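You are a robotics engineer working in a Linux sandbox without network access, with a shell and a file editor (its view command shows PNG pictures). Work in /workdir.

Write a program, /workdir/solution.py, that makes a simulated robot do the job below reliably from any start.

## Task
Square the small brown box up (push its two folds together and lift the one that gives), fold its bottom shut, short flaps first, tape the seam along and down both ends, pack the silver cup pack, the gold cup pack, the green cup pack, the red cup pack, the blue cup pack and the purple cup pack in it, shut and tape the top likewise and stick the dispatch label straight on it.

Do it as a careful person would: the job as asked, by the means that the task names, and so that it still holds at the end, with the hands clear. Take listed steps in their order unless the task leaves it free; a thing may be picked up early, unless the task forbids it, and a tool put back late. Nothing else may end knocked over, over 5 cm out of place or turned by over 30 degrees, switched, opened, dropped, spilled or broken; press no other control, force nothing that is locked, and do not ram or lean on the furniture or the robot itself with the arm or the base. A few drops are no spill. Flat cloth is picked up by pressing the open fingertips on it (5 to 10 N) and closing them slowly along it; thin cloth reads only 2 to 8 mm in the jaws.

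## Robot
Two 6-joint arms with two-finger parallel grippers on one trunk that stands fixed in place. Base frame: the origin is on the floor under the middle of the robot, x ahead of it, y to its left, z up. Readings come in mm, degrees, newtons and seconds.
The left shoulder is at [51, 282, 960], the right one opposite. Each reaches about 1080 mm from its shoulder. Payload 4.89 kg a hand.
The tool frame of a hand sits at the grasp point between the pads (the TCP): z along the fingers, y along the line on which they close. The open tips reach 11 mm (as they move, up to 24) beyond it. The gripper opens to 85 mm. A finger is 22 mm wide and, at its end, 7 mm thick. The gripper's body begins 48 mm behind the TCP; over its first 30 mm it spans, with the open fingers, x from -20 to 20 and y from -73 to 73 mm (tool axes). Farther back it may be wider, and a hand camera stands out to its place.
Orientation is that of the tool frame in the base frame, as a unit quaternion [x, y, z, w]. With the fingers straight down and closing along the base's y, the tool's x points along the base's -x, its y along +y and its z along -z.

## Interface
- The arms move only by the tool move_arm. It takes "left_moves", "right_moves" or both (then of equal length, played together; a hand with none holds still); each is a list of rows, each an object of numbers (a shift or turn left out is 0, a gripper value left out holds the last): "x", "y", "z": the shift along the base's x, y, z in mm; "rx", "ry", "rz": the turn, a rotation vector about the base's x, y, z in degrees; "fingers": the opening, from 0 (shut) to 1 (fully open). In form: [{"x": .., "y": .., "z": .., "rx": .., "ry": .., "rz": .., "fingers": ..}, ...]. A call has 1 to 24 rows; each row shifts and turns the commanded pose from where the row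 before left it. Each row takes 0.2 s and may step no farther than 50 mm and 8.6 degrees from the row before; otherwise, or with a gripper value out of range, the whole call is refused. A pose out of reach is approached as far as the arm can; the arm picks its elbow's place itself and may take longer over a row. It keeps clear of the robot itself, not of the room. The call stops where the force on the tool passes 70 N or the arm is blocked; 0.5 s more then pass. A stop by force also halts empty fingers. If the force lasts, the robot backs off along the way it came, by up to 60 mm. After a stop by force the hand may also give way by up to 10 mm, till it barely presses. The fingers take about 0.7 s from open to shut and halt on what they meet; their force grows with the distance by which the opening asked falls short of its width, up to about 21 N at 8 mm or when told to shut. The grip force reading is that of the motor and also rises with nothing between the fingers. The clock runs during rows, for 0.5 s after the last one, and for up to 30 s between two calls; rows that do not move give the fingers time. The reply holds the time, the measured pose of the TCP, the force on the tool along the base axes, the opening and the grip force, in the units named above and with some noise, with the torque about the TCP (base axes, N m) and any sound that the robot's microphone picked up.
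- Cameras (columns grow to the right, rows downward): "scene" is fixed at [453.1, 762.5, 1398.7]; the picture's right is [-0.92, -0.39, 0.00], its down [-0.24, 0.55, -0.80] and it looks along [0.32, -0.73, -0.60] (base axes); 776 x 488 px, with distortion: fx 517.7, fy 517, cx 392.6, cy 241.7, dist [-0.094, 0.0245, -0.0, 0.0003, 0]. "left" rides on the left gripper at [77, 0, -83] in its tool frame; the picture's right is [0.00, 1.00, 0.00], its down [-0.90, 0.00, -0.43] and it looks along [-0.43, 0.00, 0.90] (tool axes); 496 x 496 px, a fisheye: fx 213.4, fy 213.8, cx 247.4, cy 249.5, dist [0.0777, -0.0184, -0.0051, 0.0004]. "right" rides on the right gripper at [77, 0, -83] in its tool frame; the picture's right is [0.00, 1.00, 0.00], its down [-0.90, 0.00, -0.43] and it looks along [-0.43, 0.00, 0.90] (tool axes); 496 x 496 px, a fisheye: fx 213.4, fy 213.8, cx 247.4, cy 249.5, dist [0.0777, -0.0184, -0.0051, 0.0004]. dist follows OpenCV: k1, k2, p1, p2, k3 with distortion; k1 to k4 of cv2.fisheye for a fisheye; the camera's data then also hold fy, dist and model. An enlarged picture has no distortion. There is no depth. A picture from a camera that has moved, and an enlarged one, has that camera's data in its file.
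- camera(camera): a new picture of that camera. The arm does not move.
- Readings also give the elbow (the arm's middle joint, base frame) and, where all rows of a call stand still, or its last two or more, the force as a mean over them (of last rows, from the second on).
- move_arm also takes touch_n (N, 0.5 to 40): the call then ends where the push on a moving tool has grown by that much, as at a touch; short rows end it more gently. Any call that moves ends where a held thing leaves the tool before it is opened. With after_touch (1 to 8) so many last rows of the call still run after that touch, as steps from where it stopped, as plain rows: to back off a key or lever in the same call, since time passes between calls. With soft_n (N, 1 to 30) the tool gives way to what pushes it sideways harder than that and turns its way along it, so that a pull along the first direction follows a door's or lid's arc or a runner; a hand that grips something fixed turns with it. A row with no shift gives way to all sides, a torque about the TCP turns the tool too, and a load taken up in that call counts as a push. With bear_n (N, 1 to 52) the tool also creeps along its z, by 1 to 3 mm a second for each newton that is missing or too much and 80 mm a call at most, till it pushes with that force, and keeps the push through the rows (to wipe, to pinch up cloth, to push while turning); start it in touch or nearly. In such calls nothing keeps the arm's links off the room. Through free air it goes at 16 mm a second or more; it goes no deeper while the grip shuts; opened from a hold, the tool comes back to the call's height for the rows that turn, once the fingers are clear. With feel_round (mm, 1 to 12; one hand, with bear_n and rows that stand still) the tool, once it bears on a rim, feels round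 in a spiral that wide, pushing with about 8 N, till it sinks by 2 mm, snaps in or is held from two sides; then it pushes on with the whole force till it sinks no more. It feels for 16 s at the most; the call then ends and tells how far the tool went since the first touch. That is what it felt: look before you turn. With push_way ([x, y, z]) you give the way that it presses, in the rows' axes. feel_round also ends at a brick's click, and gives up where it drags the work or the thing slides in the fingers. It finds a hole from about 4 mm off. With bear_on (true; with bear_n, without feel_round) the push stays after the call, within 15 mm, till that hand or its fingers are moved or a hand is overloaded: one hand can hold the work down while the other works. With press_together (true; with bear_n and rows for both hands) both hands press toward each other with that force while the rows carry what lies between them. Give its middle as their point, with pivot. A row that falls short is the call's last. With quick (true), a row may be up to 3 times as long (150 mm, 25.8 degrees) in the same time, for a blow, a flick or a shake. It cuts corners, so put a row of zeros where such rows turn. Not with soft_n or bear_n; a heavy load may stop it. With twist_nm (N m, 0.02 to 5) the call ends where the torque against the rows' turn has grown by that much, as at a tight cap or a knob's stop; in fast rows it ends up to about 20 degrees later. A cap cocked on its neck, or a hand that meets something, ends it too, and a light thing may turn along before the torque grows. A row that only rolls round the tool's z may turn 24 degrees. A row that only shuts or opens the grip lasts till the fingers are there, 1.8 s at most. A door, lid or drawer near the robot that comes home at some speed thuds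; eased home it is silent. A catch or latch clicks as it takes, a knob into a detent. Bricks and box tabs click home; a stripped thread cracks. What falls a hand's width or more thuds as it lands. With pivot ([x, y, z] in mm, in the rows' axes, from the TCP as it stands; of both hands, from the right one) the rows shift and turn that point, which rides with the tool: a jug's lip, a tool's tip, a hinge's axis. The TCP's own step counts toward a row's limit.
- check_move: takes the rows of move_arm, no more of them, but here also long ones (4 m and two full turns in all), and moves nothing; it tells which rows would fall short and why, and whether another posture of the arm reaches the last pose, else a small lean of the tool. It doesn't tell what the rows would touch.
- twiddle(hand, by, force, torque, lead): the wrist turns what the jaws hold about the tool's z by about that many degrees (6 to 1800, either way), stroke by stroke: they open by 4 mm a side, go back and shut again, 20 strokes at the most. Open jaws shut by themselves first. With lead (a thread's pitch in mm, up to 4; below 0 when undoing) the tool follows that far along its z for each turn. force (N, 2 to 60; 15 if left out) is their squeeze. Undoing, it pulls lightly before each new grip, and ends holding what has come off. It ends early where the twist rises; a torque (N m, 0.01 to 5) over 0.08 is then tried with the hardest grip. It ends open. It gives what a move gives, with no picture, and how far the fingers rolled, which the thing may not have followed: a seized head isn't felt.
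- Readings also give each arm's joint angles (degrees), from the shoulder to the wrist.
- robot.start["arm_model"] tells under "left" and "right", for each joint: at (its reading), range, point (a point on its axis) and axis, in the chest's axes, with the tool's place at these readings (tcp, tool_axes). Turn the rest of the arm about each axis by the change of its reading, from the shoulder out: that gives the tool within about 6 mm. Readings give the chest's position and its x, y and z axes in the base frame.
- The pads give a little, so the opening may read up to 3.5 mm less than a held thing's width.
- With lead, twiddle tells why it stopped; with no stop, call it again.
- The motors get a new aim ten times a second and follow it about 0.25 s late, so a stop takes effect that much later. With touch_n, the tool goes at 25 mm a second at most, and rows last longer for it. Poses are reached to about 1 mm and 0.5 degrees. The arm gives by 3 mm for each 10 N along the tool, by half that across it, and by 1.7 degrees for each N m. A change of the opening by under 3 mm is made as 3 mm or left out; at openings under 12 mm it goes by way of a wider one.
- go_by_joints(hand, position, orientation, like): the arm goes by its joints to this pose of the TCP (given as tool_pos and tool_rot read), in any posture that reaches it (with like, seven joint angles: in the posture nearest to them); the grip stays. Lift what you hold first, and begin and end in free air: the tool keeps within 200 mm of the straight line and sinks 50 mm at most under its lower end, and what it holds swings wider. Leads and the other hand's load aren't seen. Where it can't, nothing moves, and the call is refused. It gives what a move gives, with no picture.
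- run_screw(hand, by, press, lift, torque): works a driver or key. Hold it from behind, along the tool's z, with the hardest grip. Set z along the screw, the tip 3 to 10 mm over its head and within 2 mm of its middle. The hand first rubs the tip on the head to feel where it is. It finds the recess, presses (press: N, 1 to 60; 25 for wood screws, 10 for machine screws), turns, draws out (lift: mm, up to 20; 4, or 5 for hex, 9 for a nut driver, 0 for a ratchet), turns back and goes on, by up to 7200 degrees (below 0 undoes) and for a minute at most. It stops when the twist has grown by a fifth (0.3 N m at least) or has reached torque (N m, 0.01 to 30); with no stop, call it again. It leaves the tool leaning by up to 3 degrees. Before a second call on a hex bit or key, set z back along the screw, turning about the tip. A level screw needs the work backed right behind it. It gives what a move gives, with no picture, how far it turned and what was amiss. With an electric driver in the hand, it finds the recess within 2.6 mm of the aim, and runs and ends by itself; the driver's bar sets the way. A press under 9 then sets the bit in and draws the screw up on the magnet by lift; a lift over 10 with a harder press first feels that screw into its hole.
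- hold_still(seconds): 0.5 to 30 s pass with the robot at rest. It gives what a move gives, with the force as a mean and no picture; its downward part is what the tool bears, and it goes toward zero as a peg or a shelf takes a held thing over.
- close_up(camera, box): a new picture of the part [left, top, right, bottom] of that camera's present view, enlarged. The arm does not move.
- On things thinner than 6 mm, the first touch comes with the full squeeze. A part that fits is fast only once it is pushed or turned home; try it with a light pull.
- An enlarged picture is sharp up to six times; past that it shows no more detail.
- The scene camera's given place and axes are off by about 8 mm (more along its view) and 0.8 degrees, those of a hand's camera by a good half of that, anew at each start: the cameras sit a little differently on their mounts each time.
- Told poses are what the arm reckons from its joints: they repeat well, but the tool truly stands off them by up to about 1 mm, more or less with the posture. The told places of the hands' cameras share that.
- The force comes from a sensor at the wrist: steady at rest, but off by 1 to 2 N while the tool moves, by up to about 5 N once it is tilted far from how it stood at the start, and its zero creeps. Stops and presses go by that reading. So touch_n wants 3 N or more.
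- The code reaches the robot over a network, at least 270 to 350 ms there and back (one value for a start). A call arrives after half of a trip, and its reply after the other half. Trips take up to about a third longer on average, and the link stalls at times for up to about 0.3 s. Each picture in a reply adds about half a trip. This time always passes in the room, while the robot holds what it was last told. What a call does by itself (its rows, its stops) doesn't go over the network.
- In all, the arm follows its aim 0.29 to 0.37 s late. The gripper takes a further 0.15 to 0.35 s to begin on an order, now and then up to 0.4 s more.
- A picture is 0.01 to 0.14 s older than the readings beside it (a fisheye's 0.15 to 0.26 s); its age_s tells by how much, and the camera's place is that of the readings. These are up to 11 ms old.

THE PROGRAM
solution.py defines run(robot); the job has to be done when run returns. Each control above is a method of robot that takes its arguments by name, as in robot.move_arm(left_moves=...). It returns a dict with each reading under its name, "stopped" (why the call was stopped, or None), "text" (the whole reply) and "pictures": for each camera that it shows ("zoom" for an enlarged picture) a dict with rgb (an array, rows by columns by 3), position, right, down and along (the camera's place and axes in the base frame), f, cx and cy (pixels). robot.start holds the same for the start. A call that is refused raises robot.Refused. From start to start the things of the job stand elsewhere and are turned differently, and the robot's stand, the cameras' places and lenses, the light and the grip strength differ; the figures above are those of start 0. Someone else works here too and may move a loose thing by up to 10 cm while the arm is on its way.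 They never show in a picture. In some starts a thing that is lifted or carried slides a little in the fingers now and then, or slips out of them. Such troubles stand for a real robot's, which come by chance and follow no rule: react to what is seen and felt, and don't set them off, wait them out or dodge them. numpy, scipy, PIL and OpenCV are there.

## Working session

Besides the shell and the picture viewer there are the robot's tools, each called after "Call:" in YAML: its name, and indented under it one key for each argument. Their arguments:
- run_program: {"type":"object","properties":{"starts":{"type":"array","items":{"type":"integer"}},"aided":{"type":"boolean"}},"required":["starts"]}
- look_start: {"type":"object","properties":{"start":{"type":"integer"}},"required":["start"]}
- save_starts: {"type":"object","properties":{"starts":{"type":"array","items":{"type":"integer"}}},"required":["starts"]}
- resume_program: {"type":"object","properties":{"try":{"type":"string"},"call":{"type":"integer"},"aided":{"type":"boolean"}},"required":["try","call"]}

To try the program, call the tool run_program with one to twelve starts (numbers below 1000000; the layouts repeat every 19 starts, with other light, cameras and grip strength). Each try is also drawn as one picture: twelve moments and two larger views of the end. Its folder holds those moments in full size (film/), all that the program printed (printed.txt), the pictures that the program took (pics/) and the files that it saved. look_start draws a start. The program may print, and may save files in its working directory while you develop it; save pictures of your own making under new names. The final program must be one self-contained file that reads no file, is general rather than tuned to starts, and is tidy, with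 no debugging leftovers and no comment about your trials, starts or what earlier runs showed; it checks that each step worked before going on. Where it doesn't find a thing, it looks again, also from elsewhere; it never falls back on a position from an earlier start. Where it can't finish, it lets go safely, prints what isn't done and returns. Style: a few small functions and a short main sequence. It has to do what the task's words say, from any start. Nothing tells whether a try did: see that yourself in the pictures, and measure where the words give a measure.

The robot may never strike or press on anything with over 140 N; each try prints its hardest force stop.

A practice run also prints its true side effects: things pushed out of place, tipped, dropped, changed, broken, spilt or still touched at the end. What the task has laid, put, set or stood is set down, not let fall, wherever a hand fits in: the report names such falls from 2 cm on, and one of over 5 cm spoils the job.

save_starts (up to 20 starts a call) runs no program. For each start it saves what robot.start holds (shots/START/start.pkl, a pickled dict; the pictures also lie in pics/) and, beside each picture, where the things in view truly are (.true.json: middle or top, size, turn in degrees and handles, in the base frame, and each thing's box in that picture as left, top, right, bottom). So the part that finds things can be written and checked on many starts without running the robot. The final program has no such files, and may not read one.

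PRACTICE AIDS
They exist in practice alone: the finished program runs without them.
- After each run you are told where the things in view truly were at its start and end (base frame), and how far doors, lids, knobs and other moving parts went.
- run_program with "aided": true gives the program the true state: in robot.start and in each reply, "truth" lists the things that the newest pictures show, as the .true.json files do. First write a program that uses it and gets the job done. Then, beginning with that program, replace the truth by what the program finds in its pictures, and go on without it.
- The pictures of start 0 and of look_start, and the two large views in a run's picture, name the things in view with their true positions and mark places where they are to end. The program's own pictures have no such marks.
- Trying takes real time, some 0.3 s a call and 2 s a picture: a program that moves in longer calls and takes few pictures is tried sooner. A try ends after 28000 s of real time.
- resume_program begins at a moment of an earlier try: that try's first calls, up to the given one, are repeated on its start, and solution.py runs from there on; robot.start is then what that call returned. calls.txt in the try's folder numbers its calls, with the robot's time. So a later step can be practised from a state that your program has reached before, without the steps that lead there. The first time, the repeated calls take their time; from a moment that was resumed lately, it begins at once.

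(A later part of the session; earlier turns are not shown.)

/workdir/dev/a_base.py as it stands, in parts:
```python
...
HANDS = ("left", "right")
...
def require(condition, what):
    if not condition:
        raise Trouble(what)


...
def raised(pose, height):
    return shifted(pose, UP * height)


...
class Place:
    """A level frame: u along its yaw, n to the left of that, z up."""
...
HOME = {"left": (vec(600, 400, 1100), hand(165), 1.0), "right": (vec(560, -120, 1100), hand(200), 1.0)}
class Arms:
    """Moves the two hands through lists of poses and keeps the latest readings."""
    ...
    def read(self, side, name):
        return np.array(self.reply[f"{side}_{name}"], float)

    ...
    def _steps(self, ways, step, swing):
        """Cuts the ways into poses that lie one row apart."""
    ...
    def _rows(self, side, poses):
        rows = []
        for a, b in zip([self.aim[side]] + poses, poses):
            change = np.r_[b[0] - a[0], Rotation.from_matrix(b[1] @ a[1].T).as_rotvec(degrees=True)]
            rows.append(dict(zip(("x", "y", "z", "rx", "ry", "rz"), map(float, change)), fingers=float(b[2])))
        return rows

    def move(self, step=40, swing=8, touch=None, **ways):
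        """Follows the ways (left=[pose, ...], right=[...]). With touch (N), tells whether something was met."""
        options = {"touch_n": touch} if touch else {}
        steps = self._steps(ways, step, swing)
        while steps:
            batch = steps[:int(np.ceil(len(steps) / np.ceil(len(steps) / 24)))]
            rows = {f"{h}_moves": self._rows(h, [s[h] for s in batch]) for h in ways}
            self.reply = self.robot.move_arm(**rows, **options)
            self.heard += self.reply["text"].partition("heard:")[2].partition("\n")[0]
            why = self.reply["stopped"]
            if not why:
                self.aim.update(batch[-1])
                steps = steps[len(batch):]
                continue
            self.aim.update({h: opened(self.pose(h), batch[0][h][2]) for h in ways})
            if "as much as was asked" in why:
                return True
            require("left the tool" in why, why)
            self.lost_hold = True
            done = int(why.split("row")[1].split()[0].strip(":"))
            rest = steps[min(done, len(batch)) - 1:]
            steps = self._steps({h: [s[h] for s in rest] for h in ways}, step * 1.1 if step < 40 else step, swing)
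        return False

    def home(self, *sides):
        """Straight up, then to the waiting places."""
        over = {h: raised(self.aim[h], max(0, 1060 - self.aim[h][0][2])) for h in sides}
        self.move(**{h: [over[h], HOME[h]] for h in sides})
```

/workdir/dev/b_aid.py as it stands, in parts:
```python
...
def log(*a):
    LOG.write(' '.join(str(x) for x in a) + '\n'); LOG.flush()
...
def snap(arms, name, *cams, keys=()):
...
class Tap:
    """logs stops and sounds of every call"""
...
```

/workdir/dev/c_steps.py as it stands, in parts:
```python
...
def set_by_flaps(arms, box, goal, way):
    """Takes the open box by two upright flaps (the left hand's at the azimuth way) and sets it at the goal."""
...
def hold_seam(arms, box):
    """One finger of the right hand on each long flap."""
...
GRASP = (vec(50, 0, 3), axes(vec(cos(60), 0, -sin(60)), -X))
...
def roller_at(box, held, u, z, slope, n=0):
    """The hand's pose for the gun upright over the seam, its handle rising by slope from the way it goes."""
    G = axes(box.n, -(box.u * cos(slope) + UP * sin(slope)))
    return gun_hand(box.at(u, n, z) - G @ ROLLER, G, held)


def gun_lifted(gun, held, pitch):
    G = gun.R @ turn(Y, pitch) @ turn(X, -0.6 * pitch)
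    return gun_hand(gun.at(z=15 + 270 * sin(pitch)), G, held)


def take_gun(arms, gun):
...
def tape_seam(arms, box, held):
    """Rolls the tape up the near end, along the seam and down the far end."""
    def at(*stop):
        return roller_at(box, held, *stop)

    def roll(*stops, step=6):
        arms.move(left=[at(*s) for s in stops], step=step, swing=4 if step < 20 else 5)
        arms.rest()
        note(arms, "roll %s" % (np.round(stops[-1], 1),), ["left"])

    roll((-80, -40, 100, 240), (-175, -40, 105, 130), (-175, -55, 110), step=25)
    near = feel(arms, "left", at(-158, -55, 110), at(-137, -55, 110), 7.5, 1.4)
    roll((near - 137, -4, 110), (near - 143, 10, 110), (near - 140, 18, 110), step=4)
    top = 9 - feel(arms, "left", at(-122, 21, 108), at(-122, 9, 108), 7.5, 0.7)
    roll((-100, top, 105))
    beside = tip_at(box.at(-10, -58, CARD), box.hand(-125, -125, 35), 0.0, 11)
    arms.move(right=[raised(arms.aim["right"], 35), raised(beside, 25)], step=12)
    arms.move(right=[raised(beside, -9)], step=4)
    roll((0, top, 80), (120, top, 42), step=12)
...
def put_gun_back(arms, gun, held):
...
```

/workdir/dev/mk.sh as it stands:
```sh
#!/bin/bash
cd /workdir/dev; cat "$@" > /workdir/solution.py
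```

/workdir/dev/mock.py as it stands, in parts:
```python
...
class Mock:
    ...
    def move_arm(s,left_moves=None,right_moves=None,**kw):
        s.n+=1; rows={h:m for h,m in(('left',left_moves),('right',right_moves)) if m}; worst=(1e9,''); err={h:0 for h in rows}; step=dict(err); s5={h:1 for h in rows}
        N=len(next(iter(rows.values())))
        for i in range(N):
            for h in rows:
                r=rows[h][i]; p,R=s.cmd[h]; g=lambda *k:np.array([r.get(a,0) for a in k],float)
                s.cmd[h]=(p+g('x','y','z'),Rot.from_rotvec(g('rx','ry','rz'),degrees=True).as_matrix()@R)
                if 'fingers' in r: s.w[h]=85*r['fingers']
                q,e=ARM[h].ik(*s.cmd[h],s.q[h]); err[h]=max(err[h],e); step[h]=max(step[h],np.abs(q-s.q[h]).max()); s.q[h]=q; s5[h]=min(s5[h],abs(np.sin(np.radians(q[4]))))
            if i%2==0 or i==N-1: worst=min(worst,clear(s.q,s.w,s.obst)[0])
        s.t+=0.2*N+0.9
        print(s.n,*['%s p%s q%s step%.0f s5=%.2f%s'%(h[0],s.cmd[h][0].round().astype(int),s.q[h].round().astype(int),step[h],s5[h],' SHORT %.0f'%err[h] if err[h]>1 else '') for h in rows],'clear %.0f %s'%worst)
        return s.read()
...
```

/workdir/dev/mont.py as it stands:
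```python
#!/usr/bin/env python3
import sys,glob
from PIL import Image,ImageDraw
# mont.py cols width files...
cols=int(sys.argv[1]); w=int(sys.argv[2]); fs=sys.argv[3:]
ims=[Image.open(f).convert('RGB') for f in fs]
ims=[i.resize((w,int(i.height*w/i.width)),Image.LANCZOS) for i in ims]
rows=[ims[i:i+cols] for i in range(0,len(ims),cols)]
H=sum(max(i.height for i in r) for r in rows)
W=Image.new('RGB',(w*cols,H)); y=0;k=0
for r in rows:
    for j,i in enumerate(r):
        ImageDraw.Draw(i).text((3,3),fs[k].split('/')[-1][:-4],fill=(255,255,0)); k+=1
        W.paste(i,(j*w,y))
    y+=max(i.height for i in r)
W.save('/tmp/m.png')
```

View /tmp/m.png

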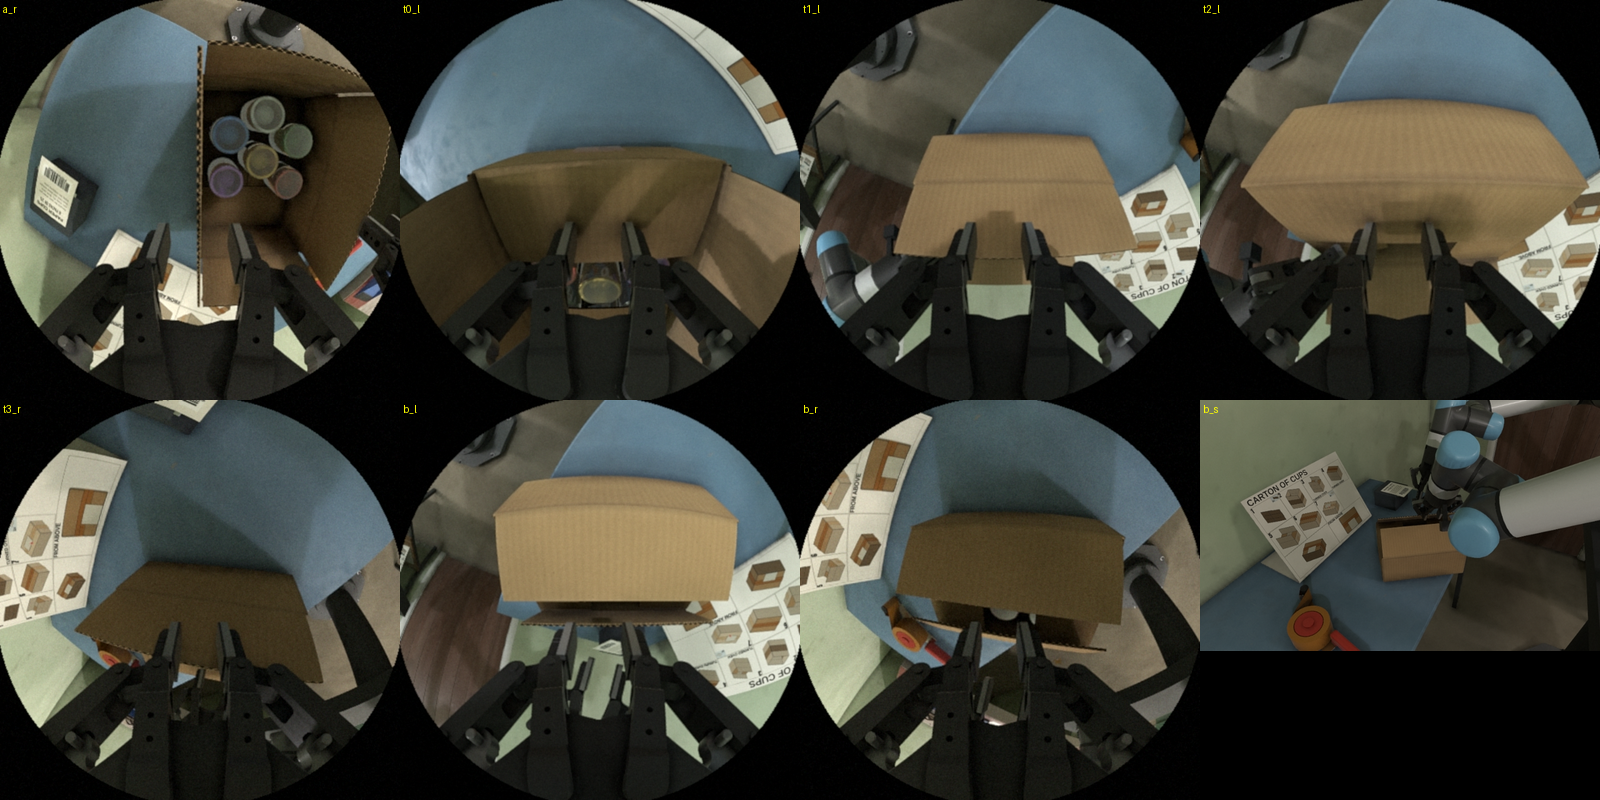

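```bash
cd /workdir/dev
cat > m8.py <<'EOF'

def run(robot):
    arms = Arms(Tap(robot))
    work = Place(704, 146, 844.6, 36)
    gun = Place(694, 541, 769, -11)
    arms.home('left')
    hold_seam(arms, work)
    snap(arms, 'a', 'scene', 'left')
    held = take_gun(arms, gun)
    tape_seam(arms, work, held)
    snap(arms, 'b', 'scene', 'left', 'right', keys=['gun'])
    put_gun_back(arms, gun, held)
    arms.home('left', 'right')
    snap(arms, 'c', 'scene', 'left', 'right', keys=['gun', 'label', 'tape'])
MOCK_START = {h: HOME[h][:2] for h in HANDS}
def feel_mock(arms, side, free, guess, force, give):
    arms.move(**{side: [free, guess]}); return 0
import os
if os.getcwd() == '/tmp/mock': feel = feel_mock; require = lambda *a: None
EOF
./mk.sh a_base.py b_aid.py c_steps.py m8.py; ./py mock.py | cut -c1-170; tail -4 ../runs/027_start20/calls.txt
```

```text
1 l p[ 600  400 1100] q[-12   5  92  96  90 -27] step0 s5=1.00 clear 75 Rw3/fore
2 r p[729 166 926] q[ 25  49  64 134  62 -51] step6 s5=0.88 clear 70 Rw3/fore
3 r p[729 166 870] q[ 25  53  66 140  62 -51] step1 s5=0.88 clear 70 Rw3/fore
4 r p[729 166 854] q[ 25  54  66 141  62 -51] step0 s5=0.88 clear 70 Rw3/fore
5 l p[743 531 802] q[-27  37 109 171  72 -34] step8 s5=0.95 clear 70 Rw3/fore
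6 l p[743 531 772] q[-27  41 109 175  72 -34] step1 s5=0.95 clear 53 Lcam/table
7 l p[743 531 772] q[-27  41 109 175  72 -34] step0 s5=0.95 clear 53 Lcam/table
8 l p[743 531 787] q[-27  39 109 173  72 -34] step0 s5=0.95 clear 57 Lcam/table
9 l p[731 535 941] q[-25  40  62  79  78 -22] step9 s5=0.96 clear 70 Rw3/fore
10 l p[506 317 974] q[-34  -7 138 118  34  52] step7 s5=0.56 clear 65 Lw3/fore
11 l p[483 -11 954] q[ 27  25 134 220  76 150] step14 s5=0.51 clear 52 Lw3/fore
12 l p[514  12 954] q[ 22  25 133 219  72 147] step3 s5=0.95 clear 52 Lf2/Rw2
13 l p[ 511   10 1027] q[ 22  13 132 205  72 147] step1 s5=0.95 clear 35 Lf2/Rw2
14 l p[ 531   24 1021] q[ 19  14 131 204  68 147] step4 s5=0.93 clear 23 Lf2/Rw2
15 l p[ 556   42 1025] q[ 14  14 129 200  63 147] step1 s5=0.89 clear 15 Lf2/Rw2
16 r p[730  88 899] q[ 19  46  70 129  57 -69] step3 s5=0.84 clear 14 Lf2/Rw2
17 r p[730  88 865] q[ 19  49  72 132  57 -69] step0 s5=0.84 clear 63 Lw3/fore
18 l p[ 729  168 1038] q[ -7  24 105 161  35 145] step2 s5=0.57 clear 63 Lw3/fore
19 l p[ 893  287 1004] q[-16  48  64 102  20 132] step4 s5=0.34 clear 64 Lw3/fore
20 l p[932 315 982] q[-18  57  48  83  18 126] step2 s5=0.31 clear 64 Lw3/fore
21 l p[920 306 966] q[-17  56  54  88  18 127] step5 s5=0.31 clear 64 Lw3/fore
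22 l p[920 306 922] q[-17  58  55  93  18 127] step1 s5=0.31 clear 64 Lw3/fore
23 l p[888 284 952] q[-16  49  71 119  23 134] step2 s5=0.31 clear 64 Lw3/fore
24 l p[916 304 923] q[-17  57  57  95  18 127] step2 s5=0.31 clear 64 Lw3/fore
25 l p[887 283 952] q[-16  49  71 120  23 134] step2 s5=0.32 clear 64 Lw3/fore
26 l p[915 303 923] q[-17  57  58  95  18 128] step2 s5=0.31 clear 64 Lw3/fore
27 l p[885 281 952] q[-16  48  72 120  23 134] step2 s5=0.31 clear 64 Lw3/fore
28 l p[ 878  276 1072] q[-15  37  74 130  30 134] step3 s5=0.38 clear 64 Lw3/fore
29 l p[ 551  360 1034] q[-37  -8 131 117  30  88] step6 s5=0.50 clear 65 Lw3/fore
30 l p[686 491 965] q[-28  33  73  76  65  -2] step8 s5=0.51 clear 65 Lw3/fore
31 l p[743 531 787] q[-27  39 109 173  72 -34] step9 s5=0.92 clear 67 Rcam/cups
32 l p[743 531 771] q[-27  41 109 175  72 -34] step0 s5=0.95 clear 52 Lcam/table
33 l p[743 531 771] q[-27  41 109 175  72 -34] step0 s5=0.95 clear 52 Lcam/table
34 l p[689 542 866] q[-31  25 117 165  71 -37] step5 s5=0.94 clear 67 Rcam/cups
35 l p[ 600  400 1100] q[-12   5  92  96  90 -27] step6 s5=0.94 r p[ 560 -120 1100] q[18 10 85 95 90 -2] step7 s5=0.84 clear 69 Rw3/fore
300 637.7 s move_arm
301 638.0 s camera
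302 638.7 s camera
303 639.3 s camera
```

Call:
resume_program:
  try: "027_start20"
  call: 300
  aided: true

```text
start 20: the program crashed; ended at 694 s after 33 calls; force stops 0; side effects: cups carton back top is still touched; cups carton front top is still touched; cups tape gun is still touched; picture: runs/028_start20/film.png
truly, at the start (base frame, mm): small brown box middle [765.0, 290.0, 742.0], turned -90.0 degrees; silver cup pack middle [615.0, -101.0, 774.0], turned -43.0 degrees; small brown box inside top [720.0, 290.0, 833.0], turned -90.0 degrees; gold cup pack middle [734.0, -74.0, 774.0], turned -174.0 degrees; green cup pack middle [830.0, -95.0, 774.0], turned -81.0 degrees; red cup pack middle [652.0, -217.0, 774.0], turned -124.0 degrees; blue cup pack middle [813.0, -228.0, 774.0], turned 87.0 degrees; purple cup pack middle [910.0, -250.0, 774.0], turned -121.0 degrees; dispatch label middle [940.0, -130.0, 815.0], turned -90.0 degrees; small brown box back bottom flap middle [669.0, 110.0, 752.0], turned to 0.0 degrees (shut 90.0, open 0.0); small brown box front bottom flap middle [669.0, 290.0, 742.0], turned to 0.0 degrees (shut 90.0, open 0.0); small brown box left bottom flap middle [673.0, 330.0, 749.0], turned to 0.0 degrees (shut 90.0, open 0.0); small brown box right bottom flap middle [673.0, 70.0, 745.0], turned to -0.0 degrees (shut 90.0, open 0.0); small brown box back wall middle [765.0, 110.0, 752.0], turned to 178.0 degrees (shut 90.0, open 0.0); label feeder middle [966.0, -130.0, 777.0], turned -90.0 degrees; small brown box left wall middle [765.0, 330.0, 749.0], turned to 2.0 degrees (shut 90.0, open 0.0)
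truly, at the end (base frame, mm): small brown box middle [650.0, 220.0, 792.0], turned 36.0 degrees; dispatch label middle [940.0, -130.0, 815.0], turned -90.0 degrees; small brown box front top flap middle [677.0, 183.0, 843.0], turned to 90.2 degrees (shut 90.0, open 0.0); small brown box back top flap middle [735.0, 111.0, 843.0], turned to 90.3 degrees (shut 90.0, open 0.0); small brown box right top flap middle [776.0, 197.0, 837.0], turned to 92.5 degrees (shut 90.0, open 0.0); red tape gun middle [488.0, 275.0, 937.0], turned 30.0 degrees; small brown box left top flap middle [636.0, 96.0, 839.0], turned to 90.0 degrees (shut 90.0, open 0.0); small brown box back wall middle [762.0, 74.0, 792.0], turned to 91.3 degrees (shut 90.0, open 0.0); small brown box right wall middle [813.0, 225.0, 792.0], turned to 88.7 degrees (shut 90.0, open 0.0); small brown box front bottom flap middle [677.0, 183.0, 742.0], turned to 90.0 degrees (shut 90.0, open 0.0); small brown box left wall middle [600.0, 69.0, 792.0], turned to 88.7 degrees (shut 90.0, open 0.0); carton leaflet middle [1084.0, 220.0, 873.0], turned -90.0 degrees; label feeder middle [966.0, -130.0, 777.0], turned -90.0 degrees
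truly, parts that move: small brown box back bottom flap turns from 90 (shut) to 0 (open) degrees: 0 at the start, 0 to 0 on the way, 0 at the end; small brown box front bottom flap turns from 90 (shut) to 0 (open) degrees: 0 at the start, 0 to 90.2 on the way, 90 at the end; small brown box left bottom flap turns from 90 (shut) to 0 (open) degrees: 0 at the start, 0 to 90 on the way, 89.8 at the end; small brown box right bottom flap turns from 90 (shut) to 0 (open) degrees: -0 at the start, -0 to 90 on the way, 89.7 at the end; small brown box back wall turns from 90 (shut) to 0 (open) degrees: 178 at the start, 91.3 to 178 on the way, 91.3 at the end; small brown box left wall turns from 90 (shut) to 0 (open) degrees: 2 at the start, 2 to 88.7 on the way, 88.7 at the end; small brown box back top flap turns from 90 (shut) to 0 (open) degrees: 0 at the start, -0.2 to 90.3 on the way, 90.3 at the end; small brown box right top flap turns from 90 (shut) to 0 (open) degrees: 0 at the start, 0 to 154.4 on the way, 92.5 at the end
Traceback (most recent call last):
  File "solution.py", line 622, in run
    tape_seam(arms, work, held)
    ~~~~~~~~~^^^^^^^^^^^^^^^^^^
  File "solution.py", line 507, in tape_seam
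    near = feel(arms, "left", at(-158, -55, 110), at(-137, -55, 110), 7.5, 1.4)
  File "solution.py", line 493, in feel
    raise Trouble("the box is not where it was seen")
<run_path>.Trouble: the box is not where it was seen
```

```bash
cd /workdir/runs/028_start20; cat log.txt | cut -c1-200; cat calls.txt | tail -36 | tr '\n' ';'; ls film; ../../dev/py ../../dev/mont.py 3 520 film/*0[4-9]*.png
```

```text
seam held t=649 | l e[-0.3 -0.5 -0.3] F[-0.8,0.2,-0.6] w85.1 | r e[0.6 0.2 5.2] F[-3.7,-1.7,12.8] w86.8
   a btf=90.1 bw=91.3 fbf=90.1 ftf=90.0 ltf=89.9 rbf=89.8 rtf=92.6 rw=88.7 | in [705.0, 146.0, 748.0] 36.0 | front [650.0, 220.0, 792.0] 36.0 90
gun up t=662 | l e[ 0.2 -0.4  0.2] F[1.2,-0.2,-4.0] w22.0 | r e[ 0.9 -0.   5.1] F[-3.5,-1.4,12.5] w86.8
roll [-175  -55  110] t=670 | l e[-41.2 257.9  28.9] F[1.7,-0.7,-3.8] w22.0
   feel -3.0 -0.0
   feel 1.0 -0.1
   feel 5.0 -0.3
   feel 9.0 0.3
   feel 13.0 0.1
   feel 17.0 0.0
   feel 21.0 -0.0
   feel 25.0 0.4
298 632.5 s move_arm;299 635.3 s hold_still;300 637.7 s move_arm;301 640.6 s move_arm;302 643.3 s move_arm;303 645.6 s move_arm;304 647.8 s move_arm;305 649.1 s hold_still;306 649.4 s camera;307 650.1 s camera;308 653.4 s move_arm;309 655.1 s move_arm;310 657.0 s move_arm;311 659.0 s move_arm;312 662.4 s move_arm;313 667.0 s move_arm;314 669.1 s move_arm;315 670.4 s hold_still;316 672.0 s move_arm;317 673.3 s hold_still;318 675.2 s move_arm;319 676.5 s hold_still;320 677.7 s move_arm;321 679.0 s hold_still;322 680.1 s move_arm;323 681.4 s hold_still;324 682.6 s move_arm;325 683.9 s hold_still;326 685.0 s move_arm;327 686.3 s hold_still;328 687.5 s move_arm;329 688.8 s hold_still;330 689.9 s move_arm;331 691.2 s hold_still;332 692.4 s move_arm;333 693.7 s hold_still;00_533s.png
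01_561s.png
02_561s.png
03_591s.png
04_591s.png
05_626s.png
06_626s.png
07_649s.png
08_649s.png
09_684s.png
10_684s.png
11_694s.png
```

View /workdir/runs/028_start20/film.png

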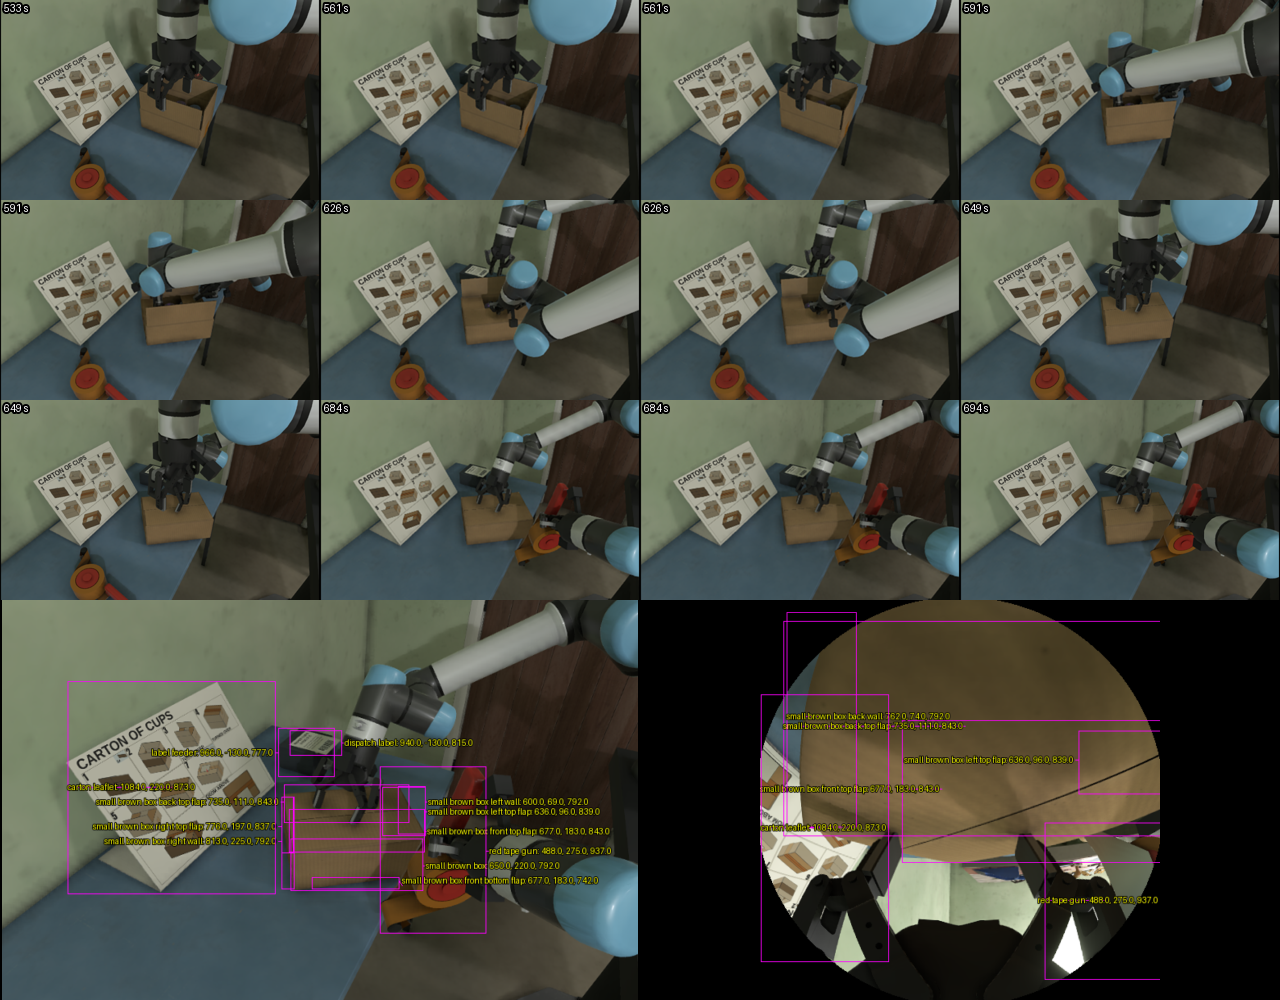

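```bash
cd /workdir/dev; cat kin.py; cat > m9.py <<'EOF'

def run(robot):
    arms = Arms(Tap(robot))
    work = Place(704, 146, 844.6, 36)
    log(robot.start['text'])
    def at(*stop): return roller_at(work, GRASP, *stop)
    for way in ([at(-175, -55, 110)], [at(-175, -40, 105, 130), at(-175, -55, 110)], [raised(arms.aim['left'], 80), at(-175, 33, 110), at(-175, -55, 110)]):
        steps = arms._steps({'left': way}, 40, 8)
        r = robot.check_move(left_moves=arms._rows('left', [s['left'] for s in steps]))
        log(r['text'])
EOF
./mk.sh a_base.py b_aid.py c_steps.py m9.py
```

```text
import numpy as np,pickle
from scipy.spatial.transform import Rotation as Rot
M=pickle.load(open('/workdir/shots/0/start.pkl','rb'))['arm_model']
IDX=[0,1,3,4,5,6]
def rv(a,t):
    K=np.array([[0,-a[2],a[1]],[a[2],0,-a[0]],[-a[1],a[0],0]]); return np.eye(3)+np.sin(t)*K+(1-np.cos(t))*K@K
class Arm:
    def __init__(s,h):
        m=M[h]; s.h=h
        s.at=np.array(m['at'])[IDX]; s.P=np.array(m['point'])[IDX]+[0,0,960]; s.Ax=np.array(m['axis'])[IDX]; s.Ax/=np.linalg.norm(s.Ax,axis=1)[:,None]
        s.rng=np.array(m['range'])[IDX]; s.tcp=np.array(m['tcp'])+[0,0,960]; s.R0=Rot.from_matrix(np.array(m['tool_axes']).T).as_matrix()
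    def fk(s,q):
        R=np.eye(3);t=np.zeros(3);P=[];Ax=[]
        for i in range(6):
            P.append(R@s.P[i]+t);Ax.append(R@s.Ax[i])
            r=rv(s.Ax[i],np.radians(q[i]-s.at[i])); t=t+R@(s.P[i]-r@s.P[i]); R=R@r
        return R@s.tcp+t,R@s.R0,np.array(P),np.array(Ax)
    def ik(s,p,R,q0,it=60,clip=True):
        q=np.array(q0,float)
        for _ in range(it):
            pp,RR,P,Ax=s.fk(q)
            e=np.r_[(p-pp)/300,Rot.from_matrix(R@RR.T).as_rotvec()]
            if np.linalg.norm(e)<1e-4: break
            J=np.r_[np.cross(Ax,pp-P).T/300,Ax.T]
            d=np.linalg.solve(J.T@J+1e-4*np.eye(6),J.T@e); d*=min(1,0.3/np.abs(d).max())
            q+=np.degrees(d)
            if clip: q=np.clip(q,s.rng[:,0],s.rng[:,1])
        return q,np.linalg.norm(e)*300
    def allik(s,p,R,n=40):
        rs=np.random.RandomState(0); out=[]
        for _ in range(n):
            q,e=s.ik(p,R,rs.uniform(s.rng[:,0],s.rng[:,1]))
            if e<1 and not any(np.abs(q-o).max()<2 for o in out): out.append(q)
        return out
ARM={h:Arm(h) for h in('left','right')}
if __name__=='__main__':
    np.set_printoptions(precision=1,suppress=True)
    print(ARM['left'].fk([-25.3,9.3,87.9,97.1,89.8,-25.3])[:3])
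    print(ARM['right'].fk([1,54.9,25.2,80.1,90,1])[:3])
```

Call:
resume_program:
  try: "028_start20"
  call: 314

```text
start 20: the program ran to its end; ended at 670 s after 3 calls; force stops 0; side effects: cups carton back top is still touched; cups carton front top is still touched; cups tape gun is still touched; picture: runs/029_start20/film.png
truly, at the start (base frame, mm): small brown box middle [765.0, 290.0, 742.0], turned -90.0 degrees; silver cup pack middle [615.0, -101.0, 774.0], turned -43.0 degrees; small brown box inside top [720.0, 290.0, 833.0], turned -90.0 degrees; gold cup pack middle [734.0, -74.0, 774.0], turned -174.0 degrees; green cup pack middle [830.0, -95.0, 774.0], turned -81.0 degrees; red cup pack middle [652.0, -217.0, 774.0], turned -124.0 degrees; blue cup pack middle [813.0, -228.0, 774.0], turned 87.0 degrees; purple cup pack middle [910.0, -250.0, 774.0], turned -121.0 degrees; dispatch label middle [940.0, -130.0, 815.0], turned -90.0 degrees; small brown box back bottom flap middle [669.0, 110.0, 752.0], turned to 0.0 degrees (shut 90.0, open 0.0); small brown box front bottom flap middle [669.0, 290.0, 742.0], turned to 0.0 degrees (shut 90.0, open 0.0); small brown box left bottom flap middle [673.0, 330.0, 749.0], turned to 0.0 degrees (shut 90.0, open 0.0); small brown box right bottom flap middle [673.0, 70.0, 745.0], turned to -0.0 degrees (shut 90.0, open 0.0); small brown box back wall middle [765.0, 110.0, 752.0], turned to 178.0 degrees (shut 90.0, open 0.0); label feeder middle [966.0, -130.0, 777.0], turned -90.0 degrees; small brown box left wall middle [765.0, 330.0, 749.0], turned to 2.0 degrees (shut 90.0, open 0.0)
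truly, at the end (base frame, mm): small brown box middle [650.0, 220.0, 792.0], turned 36.0 degrees; dispatch label middle [940.0, -130.0, 815.0], turned -90.0 degrees; small brown box front top flap middle [677.0, 183.0, 843.0], turned to 90.3 degrees (shut 90.0, open 0.0); small brown box back top flap middle [735.0, 111.0, 843.0], turned to 90.3 degrees (shut 90.0, open 0.0); small brown box right top flap middle [776.0, 197.0, 837.0], turned to 92.6 degrees (shut 90.0, open 0.0); red tape gun middle [437.0, 238.0, 937.0], turned 30.0 degrees; small brown box left top flap middle [636.0, 96.0, 839.0], turned to 90.0 degrees (shut 90.0, open 0.0); small brown box back wall middle [762.0, 74.0, 792.0], turned to 91.3 degrees (shut 90.0, open 0.0); small brown box right wall middle [813.0, 225.0, 792.0], turned to 88.7 degrees (shut 90.0, open 0.0); small brown box front bottom flap middle [677.0, 183.0, 742.0], turned to 90.0 degrees (shut 90.0, open 0.0); small brown box left wall middle [600.0, 69.0, 792.0], turned to 88.7 degrees (shut 90.0, open 0.0); carton leaflet middle [1084.0, 220.0, 873.0], turned -90.0 degrees; label feeder middle [966.0, -130.0, 777.0], turned -90.0 degrees
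truly, parts that move: small brown box back bottom flap turns from 90 (shut) to 0 (open) degrees: 0 at the start, 0 to 0 on the way, 0 at the end; small brown box front bottom flap turns from 90 (shut) to 0 (open) degrees: 0 at the start, 0 to 90 on the way, 90 at the end; small brown box left bottom flap turns from 90 (shut) to 0 (open) degrees: 0 at the start, 0 to 0 on the way, 0 at the end; small brown box right bottom flap turns from 90 (shut) to 0 (open) degrees: -0 at the start, -0 to -0 on the way, -0 at the end; small brown box back wall turns from 90 (shut) to 0 (open) degrees: 178 at the start, 91.3 to 178 on the way, 91.3 at the end; small brown box left wall turns from 90 (shut) to 0 (open) degrees: 2 at the start, 2 to 88.7 on the way, 88.7 at the end; small brown box front top flap turns from 90 (shut) to 0 (open) degrees: 52.8 at the start, 52.8 to 90.3 on the way, 90.3 at the end; small brown box back top flap turns from 90 (shut) to 0 (open) degrees: 48.4 at the start, 48.4 to 90.3 on the way, 90.3 at the end
```

```bash
cd /workdir/runs/029_start20; cat log.txt | cut -c1-600
```

```text
time_s: 669.1
left_tool_pos: [441.7, 247.0, 982.6]
left_tool_rot: [0.745, -0.435, 0.481, 0.158]
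left_contact_force: [1.6, -0.7, -3.8]
left_ft_torque: [0.11, 0.12, -0.06]
left_gripper_width: 22.0
left_grip_force: 35.7
left_joint angles: [-30.0, -22.0, 0.0, 159.1, 156.8, 31.3, 100.6]
left_elbow: [-75.0, 334.0, 1353.9]
left hand out of reach, approached as far as the arm can: row 6 (row 6: the arm would meet the robot's body; short by 13.0 mm and 0.0 degrees)
right_tool_pos: [729.2, 166.5, 858.9]
right_tool_rot: [-0.622, 0.722, 0.194, 0.23]
right_contact_force: [-2.5, -1.8, 12.4]
right_ft_torque: [0.11, -0.39, -0.17]
right_gripper_width: 86.4
right_grip_force: 2.6
right_joint angles: [25.0, 53.5, 0.0, 65.9, 140.9, 61.6, -51.0]
right_elbow: [367.0, -269.1, 1213.2]
left joints allow a turn about the tool's z of: [270.0, -70.0]
chest position: [-0.2, -0.0, 960.3]
chest axes: [[1.0, 0.0, 0.0002], [0.0, 1.0, 0.0], [-0.0002, 0.0, 1.0]]
left hand would fall short: row 1, 2, 3, 4, 5, 6, 7 (row 1: the arm would meet the robot's body; short by 36.0 mm and 1.0 degrees; another posture of the arm reaches the last pose)
left hand would fall short: row 1, 2, 3, 4 (row 1: the arm would meet the robot's body; short by 36.0 mm and 1.0 degrees; another posture of the arm reaches the last pose)
every row is in reach
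```

```bash
cd /workdir/dev
python3 - <<'EOF'
s=open('mock.py').read()
s=s.replace("s5={h:1 for h in rows}","s5={h:1 for h in rows}; q3={h:[999,0] for h in rows}")
s=s.replace("s.q[h]=q; s5[h]","s.q[h]=q; q3[h]=[min(q3[h][0],q[2]),max(q3[h][1],q[2])]; s5[h]")
s=s.replace("""step%.0f s5=%.2f%s'%(h[0],s.cmd[h][0].round().astype(int),s.q[h].round().astype(int),step[h],s5[h],' SHORT %.0f'%err[h] if err[h]>1 else '')""","""step%.0f s5=%.2f e%.0f..%.0f%s'%(h[0],s.cmd[h][0].round().astype(int),s.q[h].round().astype(int),step[h],s5[h],*q3[h],' SHORT %.0f'%err[h] if err[h]>1 else '')""")
open('mock.py','w').write(s)
s=open('c_steps.py').read()
s=s.replace("roll((-80, -40, 100, 240), (-175, -40, 105, 130), (-175, -55, 110), step=25)","roll((-20, 40, 90, 230), (-100, 40, 100, 90), (-170, 30, 110), (-170, -55, 110), step=25)")
open('c_steps.py','w').write(s)
s=open('a_base.py').read()
s=s.replace("""            why = self.reply["stopped"]
""","""            why = self.reply["stopped"]
            require("out of reach" not in self.reply["text"], "a pose is out of reach")
""")
open('a_base.py','w').write(s)
EOF
./mk.sh a_base.py b_aid.py c_steps.py m8.py; ./py mock.py | cut -c1-170 | sed -n '9,16p;28,40p'; grep -l "out of reach" ../runs/*/log.txt ../runs/*/printed.txt 2>/dev/null
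```

```text
9 l p[731 535 941] q[-25  40  62  79  78 -22] step9 s5=0.96 e62..107 clear 70 Rw3/fore
10 l p[ 549  332 1055] q[-33  -8 126 108  32  71] step8 s5=0.53 e64..126 clear 65 Lw3/fore
11 l p[487  -8 954] q[ 26  25 134 220  75 149] step10 s5=0.50 e129..140 clear 53 Lw3/fore
12 l p[514  12 954] q[ 22  25 133 219  72 147] step3 s5=0.95 e133..134 clear 52 Lf2/Rw2
13 l p[ 511   10 1027] q[ 22  13 132 205  72 147] step1 s5=0.95 e132..133 clear 35 Lf2/Rw2
14 l p[ 531   24 1021] q[ 19  14 131 204  68 147] step4 s5=0.93 e130..131 clear 23 Lf2/Rw2
15 l p[ 556   42 1025] q[ 14  14 129 200  63 147] step1 s5=0.89 e129..131 clear 15 Lf2/Rw2
16 r p[730  88 899] q[ 19  46  70 129  57 -69] step3 s5=0.84 e65..70 clear 14 Lf2/Rw2
28 l p[ 878  276 1072] q[-15  37  74 130  30 134] step3 s5=0.38 e62..74 clear 64 Lw3/fore
29 l p[ 551  360 1034] q[-37  -8 131 117  30  88] step6 s5=0.50 e79..131 clear 65 Lw3/fore
30 l p[686 491 965] q[-28  33  73  76  65  -2] step8 s5=0.51 e73..128 clear 65 Lw3/fore
31 l p[743 531 787] q[-27  39 109 173  72 -34] step9 s5=0.92 e62..109 clear 67 Rcam/cups
32 l p[743 531 771] q[-27  41 109 175  72 -34] step0 s5=0.95 e109..109 clear 52 Lcam/table
33 l p[743 531 771] q[-27  41 109 175  72 -34] step0 s5=0.95 e109..109 clear 52 Lcam/table
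34 l p[689 542 866] q[-31  25 117 165  71 -37] step5 s5=0.94 e112..117 clear 67 Rcam/cups
35 l p[ 600  400 1100] q[-12   5  92  96  90 -27] step6 s5=0.94 e92..116 r p[ 560 -120 1100] q[18 10 85 95 90 -2] step7 s5=0.84 e58..85 clear 69 Rw3/fore
../runs/029_start20/log.txt
```

```bash
cd /workdir/dev; cat > m9.py <<'EOF'

def run(robot):
    arms = Arms(Tap(robot))
    work = Place(704.5, 146, 844.6, 36)
    gun = Place(694, 541, 769, -11)
    held = GRASP
    arms.aim['left'] = gun_lifted(gun, held, 45)
    tape_seam(arms, work, held)
    snap(arms, 'b', 'scene', 'left', 'right', keys=['gun'])
    put_gun_back(arms, gun, held)
    arms.home('left', 'right')
    snap(arms, 'c', 'scene', 'left', 'right', keys=['gun', 'label', 'tape'])
EOF
./mk.sh a_base.py b_aid.py c_steps.py m9.py
```

```text
(no output)
```

Call:
resume_program:
  try: "028_start20"
  call: 312
  aided: true

```text
start 20: the program ran to its end; ended at 780 s after 56 calls; force stops 0; side effects: none; picture: runs/030_start20/film.png
truly, at the start (base frame, mm): small brown box middle [765.0, 290.0, 742.0], turned -90.0 degrees; silver cup pack middle [615.0, -101.0, 774.0], turned -43.0 degrees; small brown box inside top [720.0, 290.0, 833.0], turned -90.0 degrees; gold cup pack middle [734.0, -74.0, 774.0], turned -174.0 degrees; green cup pack middle [830.0, -95.0, 774.0], turned -81.0 degrees; red cup pack middle [652.0, -217.0, 774.0], turned -124.0 degrees; blue cup pack middle [813.0, -228.0, 774.0], turned 87.0 degrees; purple cup pack middle [910.0, -250.0, 774.0], turned -121.0 degrees; dispatch label middle [940.0, -130.0, 815.0], turned -90.0 degrees; small brown box back bottom flap middle [669.0, 110.0, 752.0], turned to 0.0 degrees (shut 90.0, open 0.0); small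 brown box front bottom flap middle [669.0, 290.0, 742.0], turned to 0.0 degrees (shut 90.0, open 0.0); small brown box left bottom flap middle [673.0, 330.0, 749.0], turned to 0.0 degrees (shut 90.0, open 0.0); small brown box right bottom flap middle [673.0, 70.0, 745.0], turned to -0.0 degrees (shut 90.0, open 0.0); small brown box back wall middle [765.0, 110.0, 752.0], turned to 178.0 degrees (shut 90.0, open 0.0); label feeder middle [966.0, -130.0, 777.0], turned -90.0 degrees; small brown box left wall middle [765.0, 330.0, 749.0], turned to 2.0 degrees (shut 90.0, open 0.0)
truly, at the end (base frame, mm): small brown box middle [650.0, 220.0, 792.0], turned 36.0 degrees; dispatch label middle [940.0, -130.0, 815.0], turned -90.0 degrees; small brown box front top flap middle [677.0, 183.0, 843.0], turned to 90.1 degrees (shut 90.0, open 0.0); small brown box left top flap middle [636.0, 96.0, 839.0], turned to 90.0 degrees (shut 90.0, open 0.0); small brown box left wall middle [600.0, 68.0, 792.0], turned to 88.7 degrees (shut 90.0, open 0.0); small brown box right top flap middle [776.0, 197.0, 837.0], turned to 92.5 degrees (shut 90.0, open 0.0); small brown box back top flap middle [735.0, 111.0, 843.0], turned to 90.2 degrees (shut 90.0, open 0.0); small brown box right wall middle [813.0, 225.0, 792.0], turned to 88.7 degrees (shut 90.0, open 0.0); small brown box back wall middle [762.0, 74.0, 792.0], turned to 91.3 degrees (shut 90.0, open 0.0); red tape gun middle [793.0, 538.0, 769.0], turned -13.0 degrees; small brown box front bottom flap middle [677.0, 183.0, 742.0], turned to 90.0 degrees (shut 90.0, open 0.0)
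truly, parts that move: small brown box back bottom flap turns from 90 (shut) to 0 (open) degrees: 0 at the start, 0 to 90 on the way, 90 at the end; small brown box front bottom flap turns from 90 (shut) to 0 (open) degrees: 0 at the start, 0 to 90 on the way, 90 at the end; small brown box left bottom flap turns from 90 (shut) to 0 (open) degrees: 0 at the start, 0 to 0 on the way, 0 at the end; small brown box right bottom flap turns from 90 (shut) to 0 (open) degrees: -0 at the start, -0 to -0 on the way, -0 at the end; small brown box back wall turns from 90 (shut) to 0 (open) degrees: 178 at the start, 91.3 to 178 on the way, 91.3 at the end; small brown box left wall turns from 90 (shut) to 0 (open) degrees: 2 at the start, 2 to 88.7 on the way, 88.7 at the end; small brown box front top flap turns from 90 (shut) to 0 (open) degrees: 52.8 at the start, 52.8 to 90.3 on the way, 90.1 at the end; small brown box back top flap turns from 90 (shut) to 0 (open) degrees: 48.4 at the start, 48.4 to 90.3 on the way, 90.2 at the end
```

```bash
cd /workdir/runs/030_start20; cat log.txt | cut -c1-200; tail -4 calls.txt; ../../dev/py ../../dev/mont.py 3 520 b_s.png b_l.png b_r.png c_s.png c_l.png c_r.png
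```

```text
roll [-170  -55  110] t=674 | l e[ 1.  -0.5 -0.2] F[1.5,-0.7,-2.9] w22.0
   feel -3.0 1.5
   ! move_arm 681.1 heard: rip
   feel 1.0 4.7
   feel 4.9 6.6
   ! move_arm 689.9 heard: snap, rip, rip
roll [-135.1   18.   110. ] t=691 | l e[ 1.  -0.4 -0.6] F[1.3,-1.0,-3.8] w22.0
   feel -3.0 1.1
   ! move_arm 698.2 heard: rip
   feel 1.0 7.4
   ! move_arm 701.7 heard: rip
roll [-100.    8.  105.] t=703 | l e[ 0.6 -0.6  0.5] F[0.8,-1.0,2.8] w22.0
   ! move_arm 704.8 stopped in row 3 (right hand): the held thing left the tool; the commanded pose is now the
   ! move_arm 715.5 heard: rip, rip, rip
   ! move_arm 720.1 heard: rip, rip, rip
roll [120.   8.  42.] t=721 | l e[-0.7 -1.3  0.6] F[3.2,-0.3,1.0] w22.3
roll [150   2  35] t=727 | l e[ 0.3 -1.  -0.3] F[3.2,-0.9,-3.6] w22.0
   ! move_arm 731.2 heard: rip
   feel -3.0 5.3
   feel -0.2 7.1
   ! move_arm 737.6 heard: rip, snap, rip
roll [135.2 -58.   35. ] t=739 | l e[1.8 2.1 0.9] F[9.2,3.1,-2.8] w22.3
   ! move_arm 743.4 heard: snap
roll [136.2 -58.   50. ] t=745 | l e[2.3 2.8 1.7] F[9.5,3.8,-2.3] w22.3
roll [185  40  70] t=750 | l e[ 1.1 -0.8  0.6] F[2.7,-0.8,-3.8] w22.3
roll [ 20   0  85 260] t=755 | l e[ 2.3 -1.   1.4] F[1.9,-1.4,-4.0] w22.3
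   b bbf=90.0 btf=90.3 bw=91.3 ftf=90.2 ltf=90.0 lw=88.7 rtf=92.5 rw=88.7 | in None None | front [650.0, 220.0, 792.0] 36.0 90
    T red tape gun {'centre': [540.0, 344.0, 993.0], 'size': [307.0, 125.0, 58.0], 'yaw': -154.0, 'tilt': 89, 'handles': [[559.0, 356.0, 1086.0]]}
gun down t=770 | l e[ 2.1 -1.   1.9] F[-1.0,-0.4,-3.9] w22.0 | r e[ 0.5 -0.4  5. ] F[-5.0,-4.3,12.6] w0.0
   c btf=90.2 bw=91.3 fbf=90.0 ftf=90.1 ltf=90.0 lw=88.7 rtf=92.5 rw=88.7 | in None None | front [650.0, 220.0, 792.0] 36.0 90
    T dispatch label {'centre': [940.0, -130.0, 815.0], 'size': [91.0, 114.0, 0.0], 'yaw': -90.0, 'tilt': 0}
    T red tape gun {'centre': [793.0, 538.0, 769.0], 'size': [307.0, 125.0, 58.0], 'yaw': -13.0, 'tilt': 0, 'handles': [[698.0, 541.0, 769.0]]}
365 778.3 s move_arm
366 778.6 s camera
367 779.4 s camera
368 780.1 s camera
```

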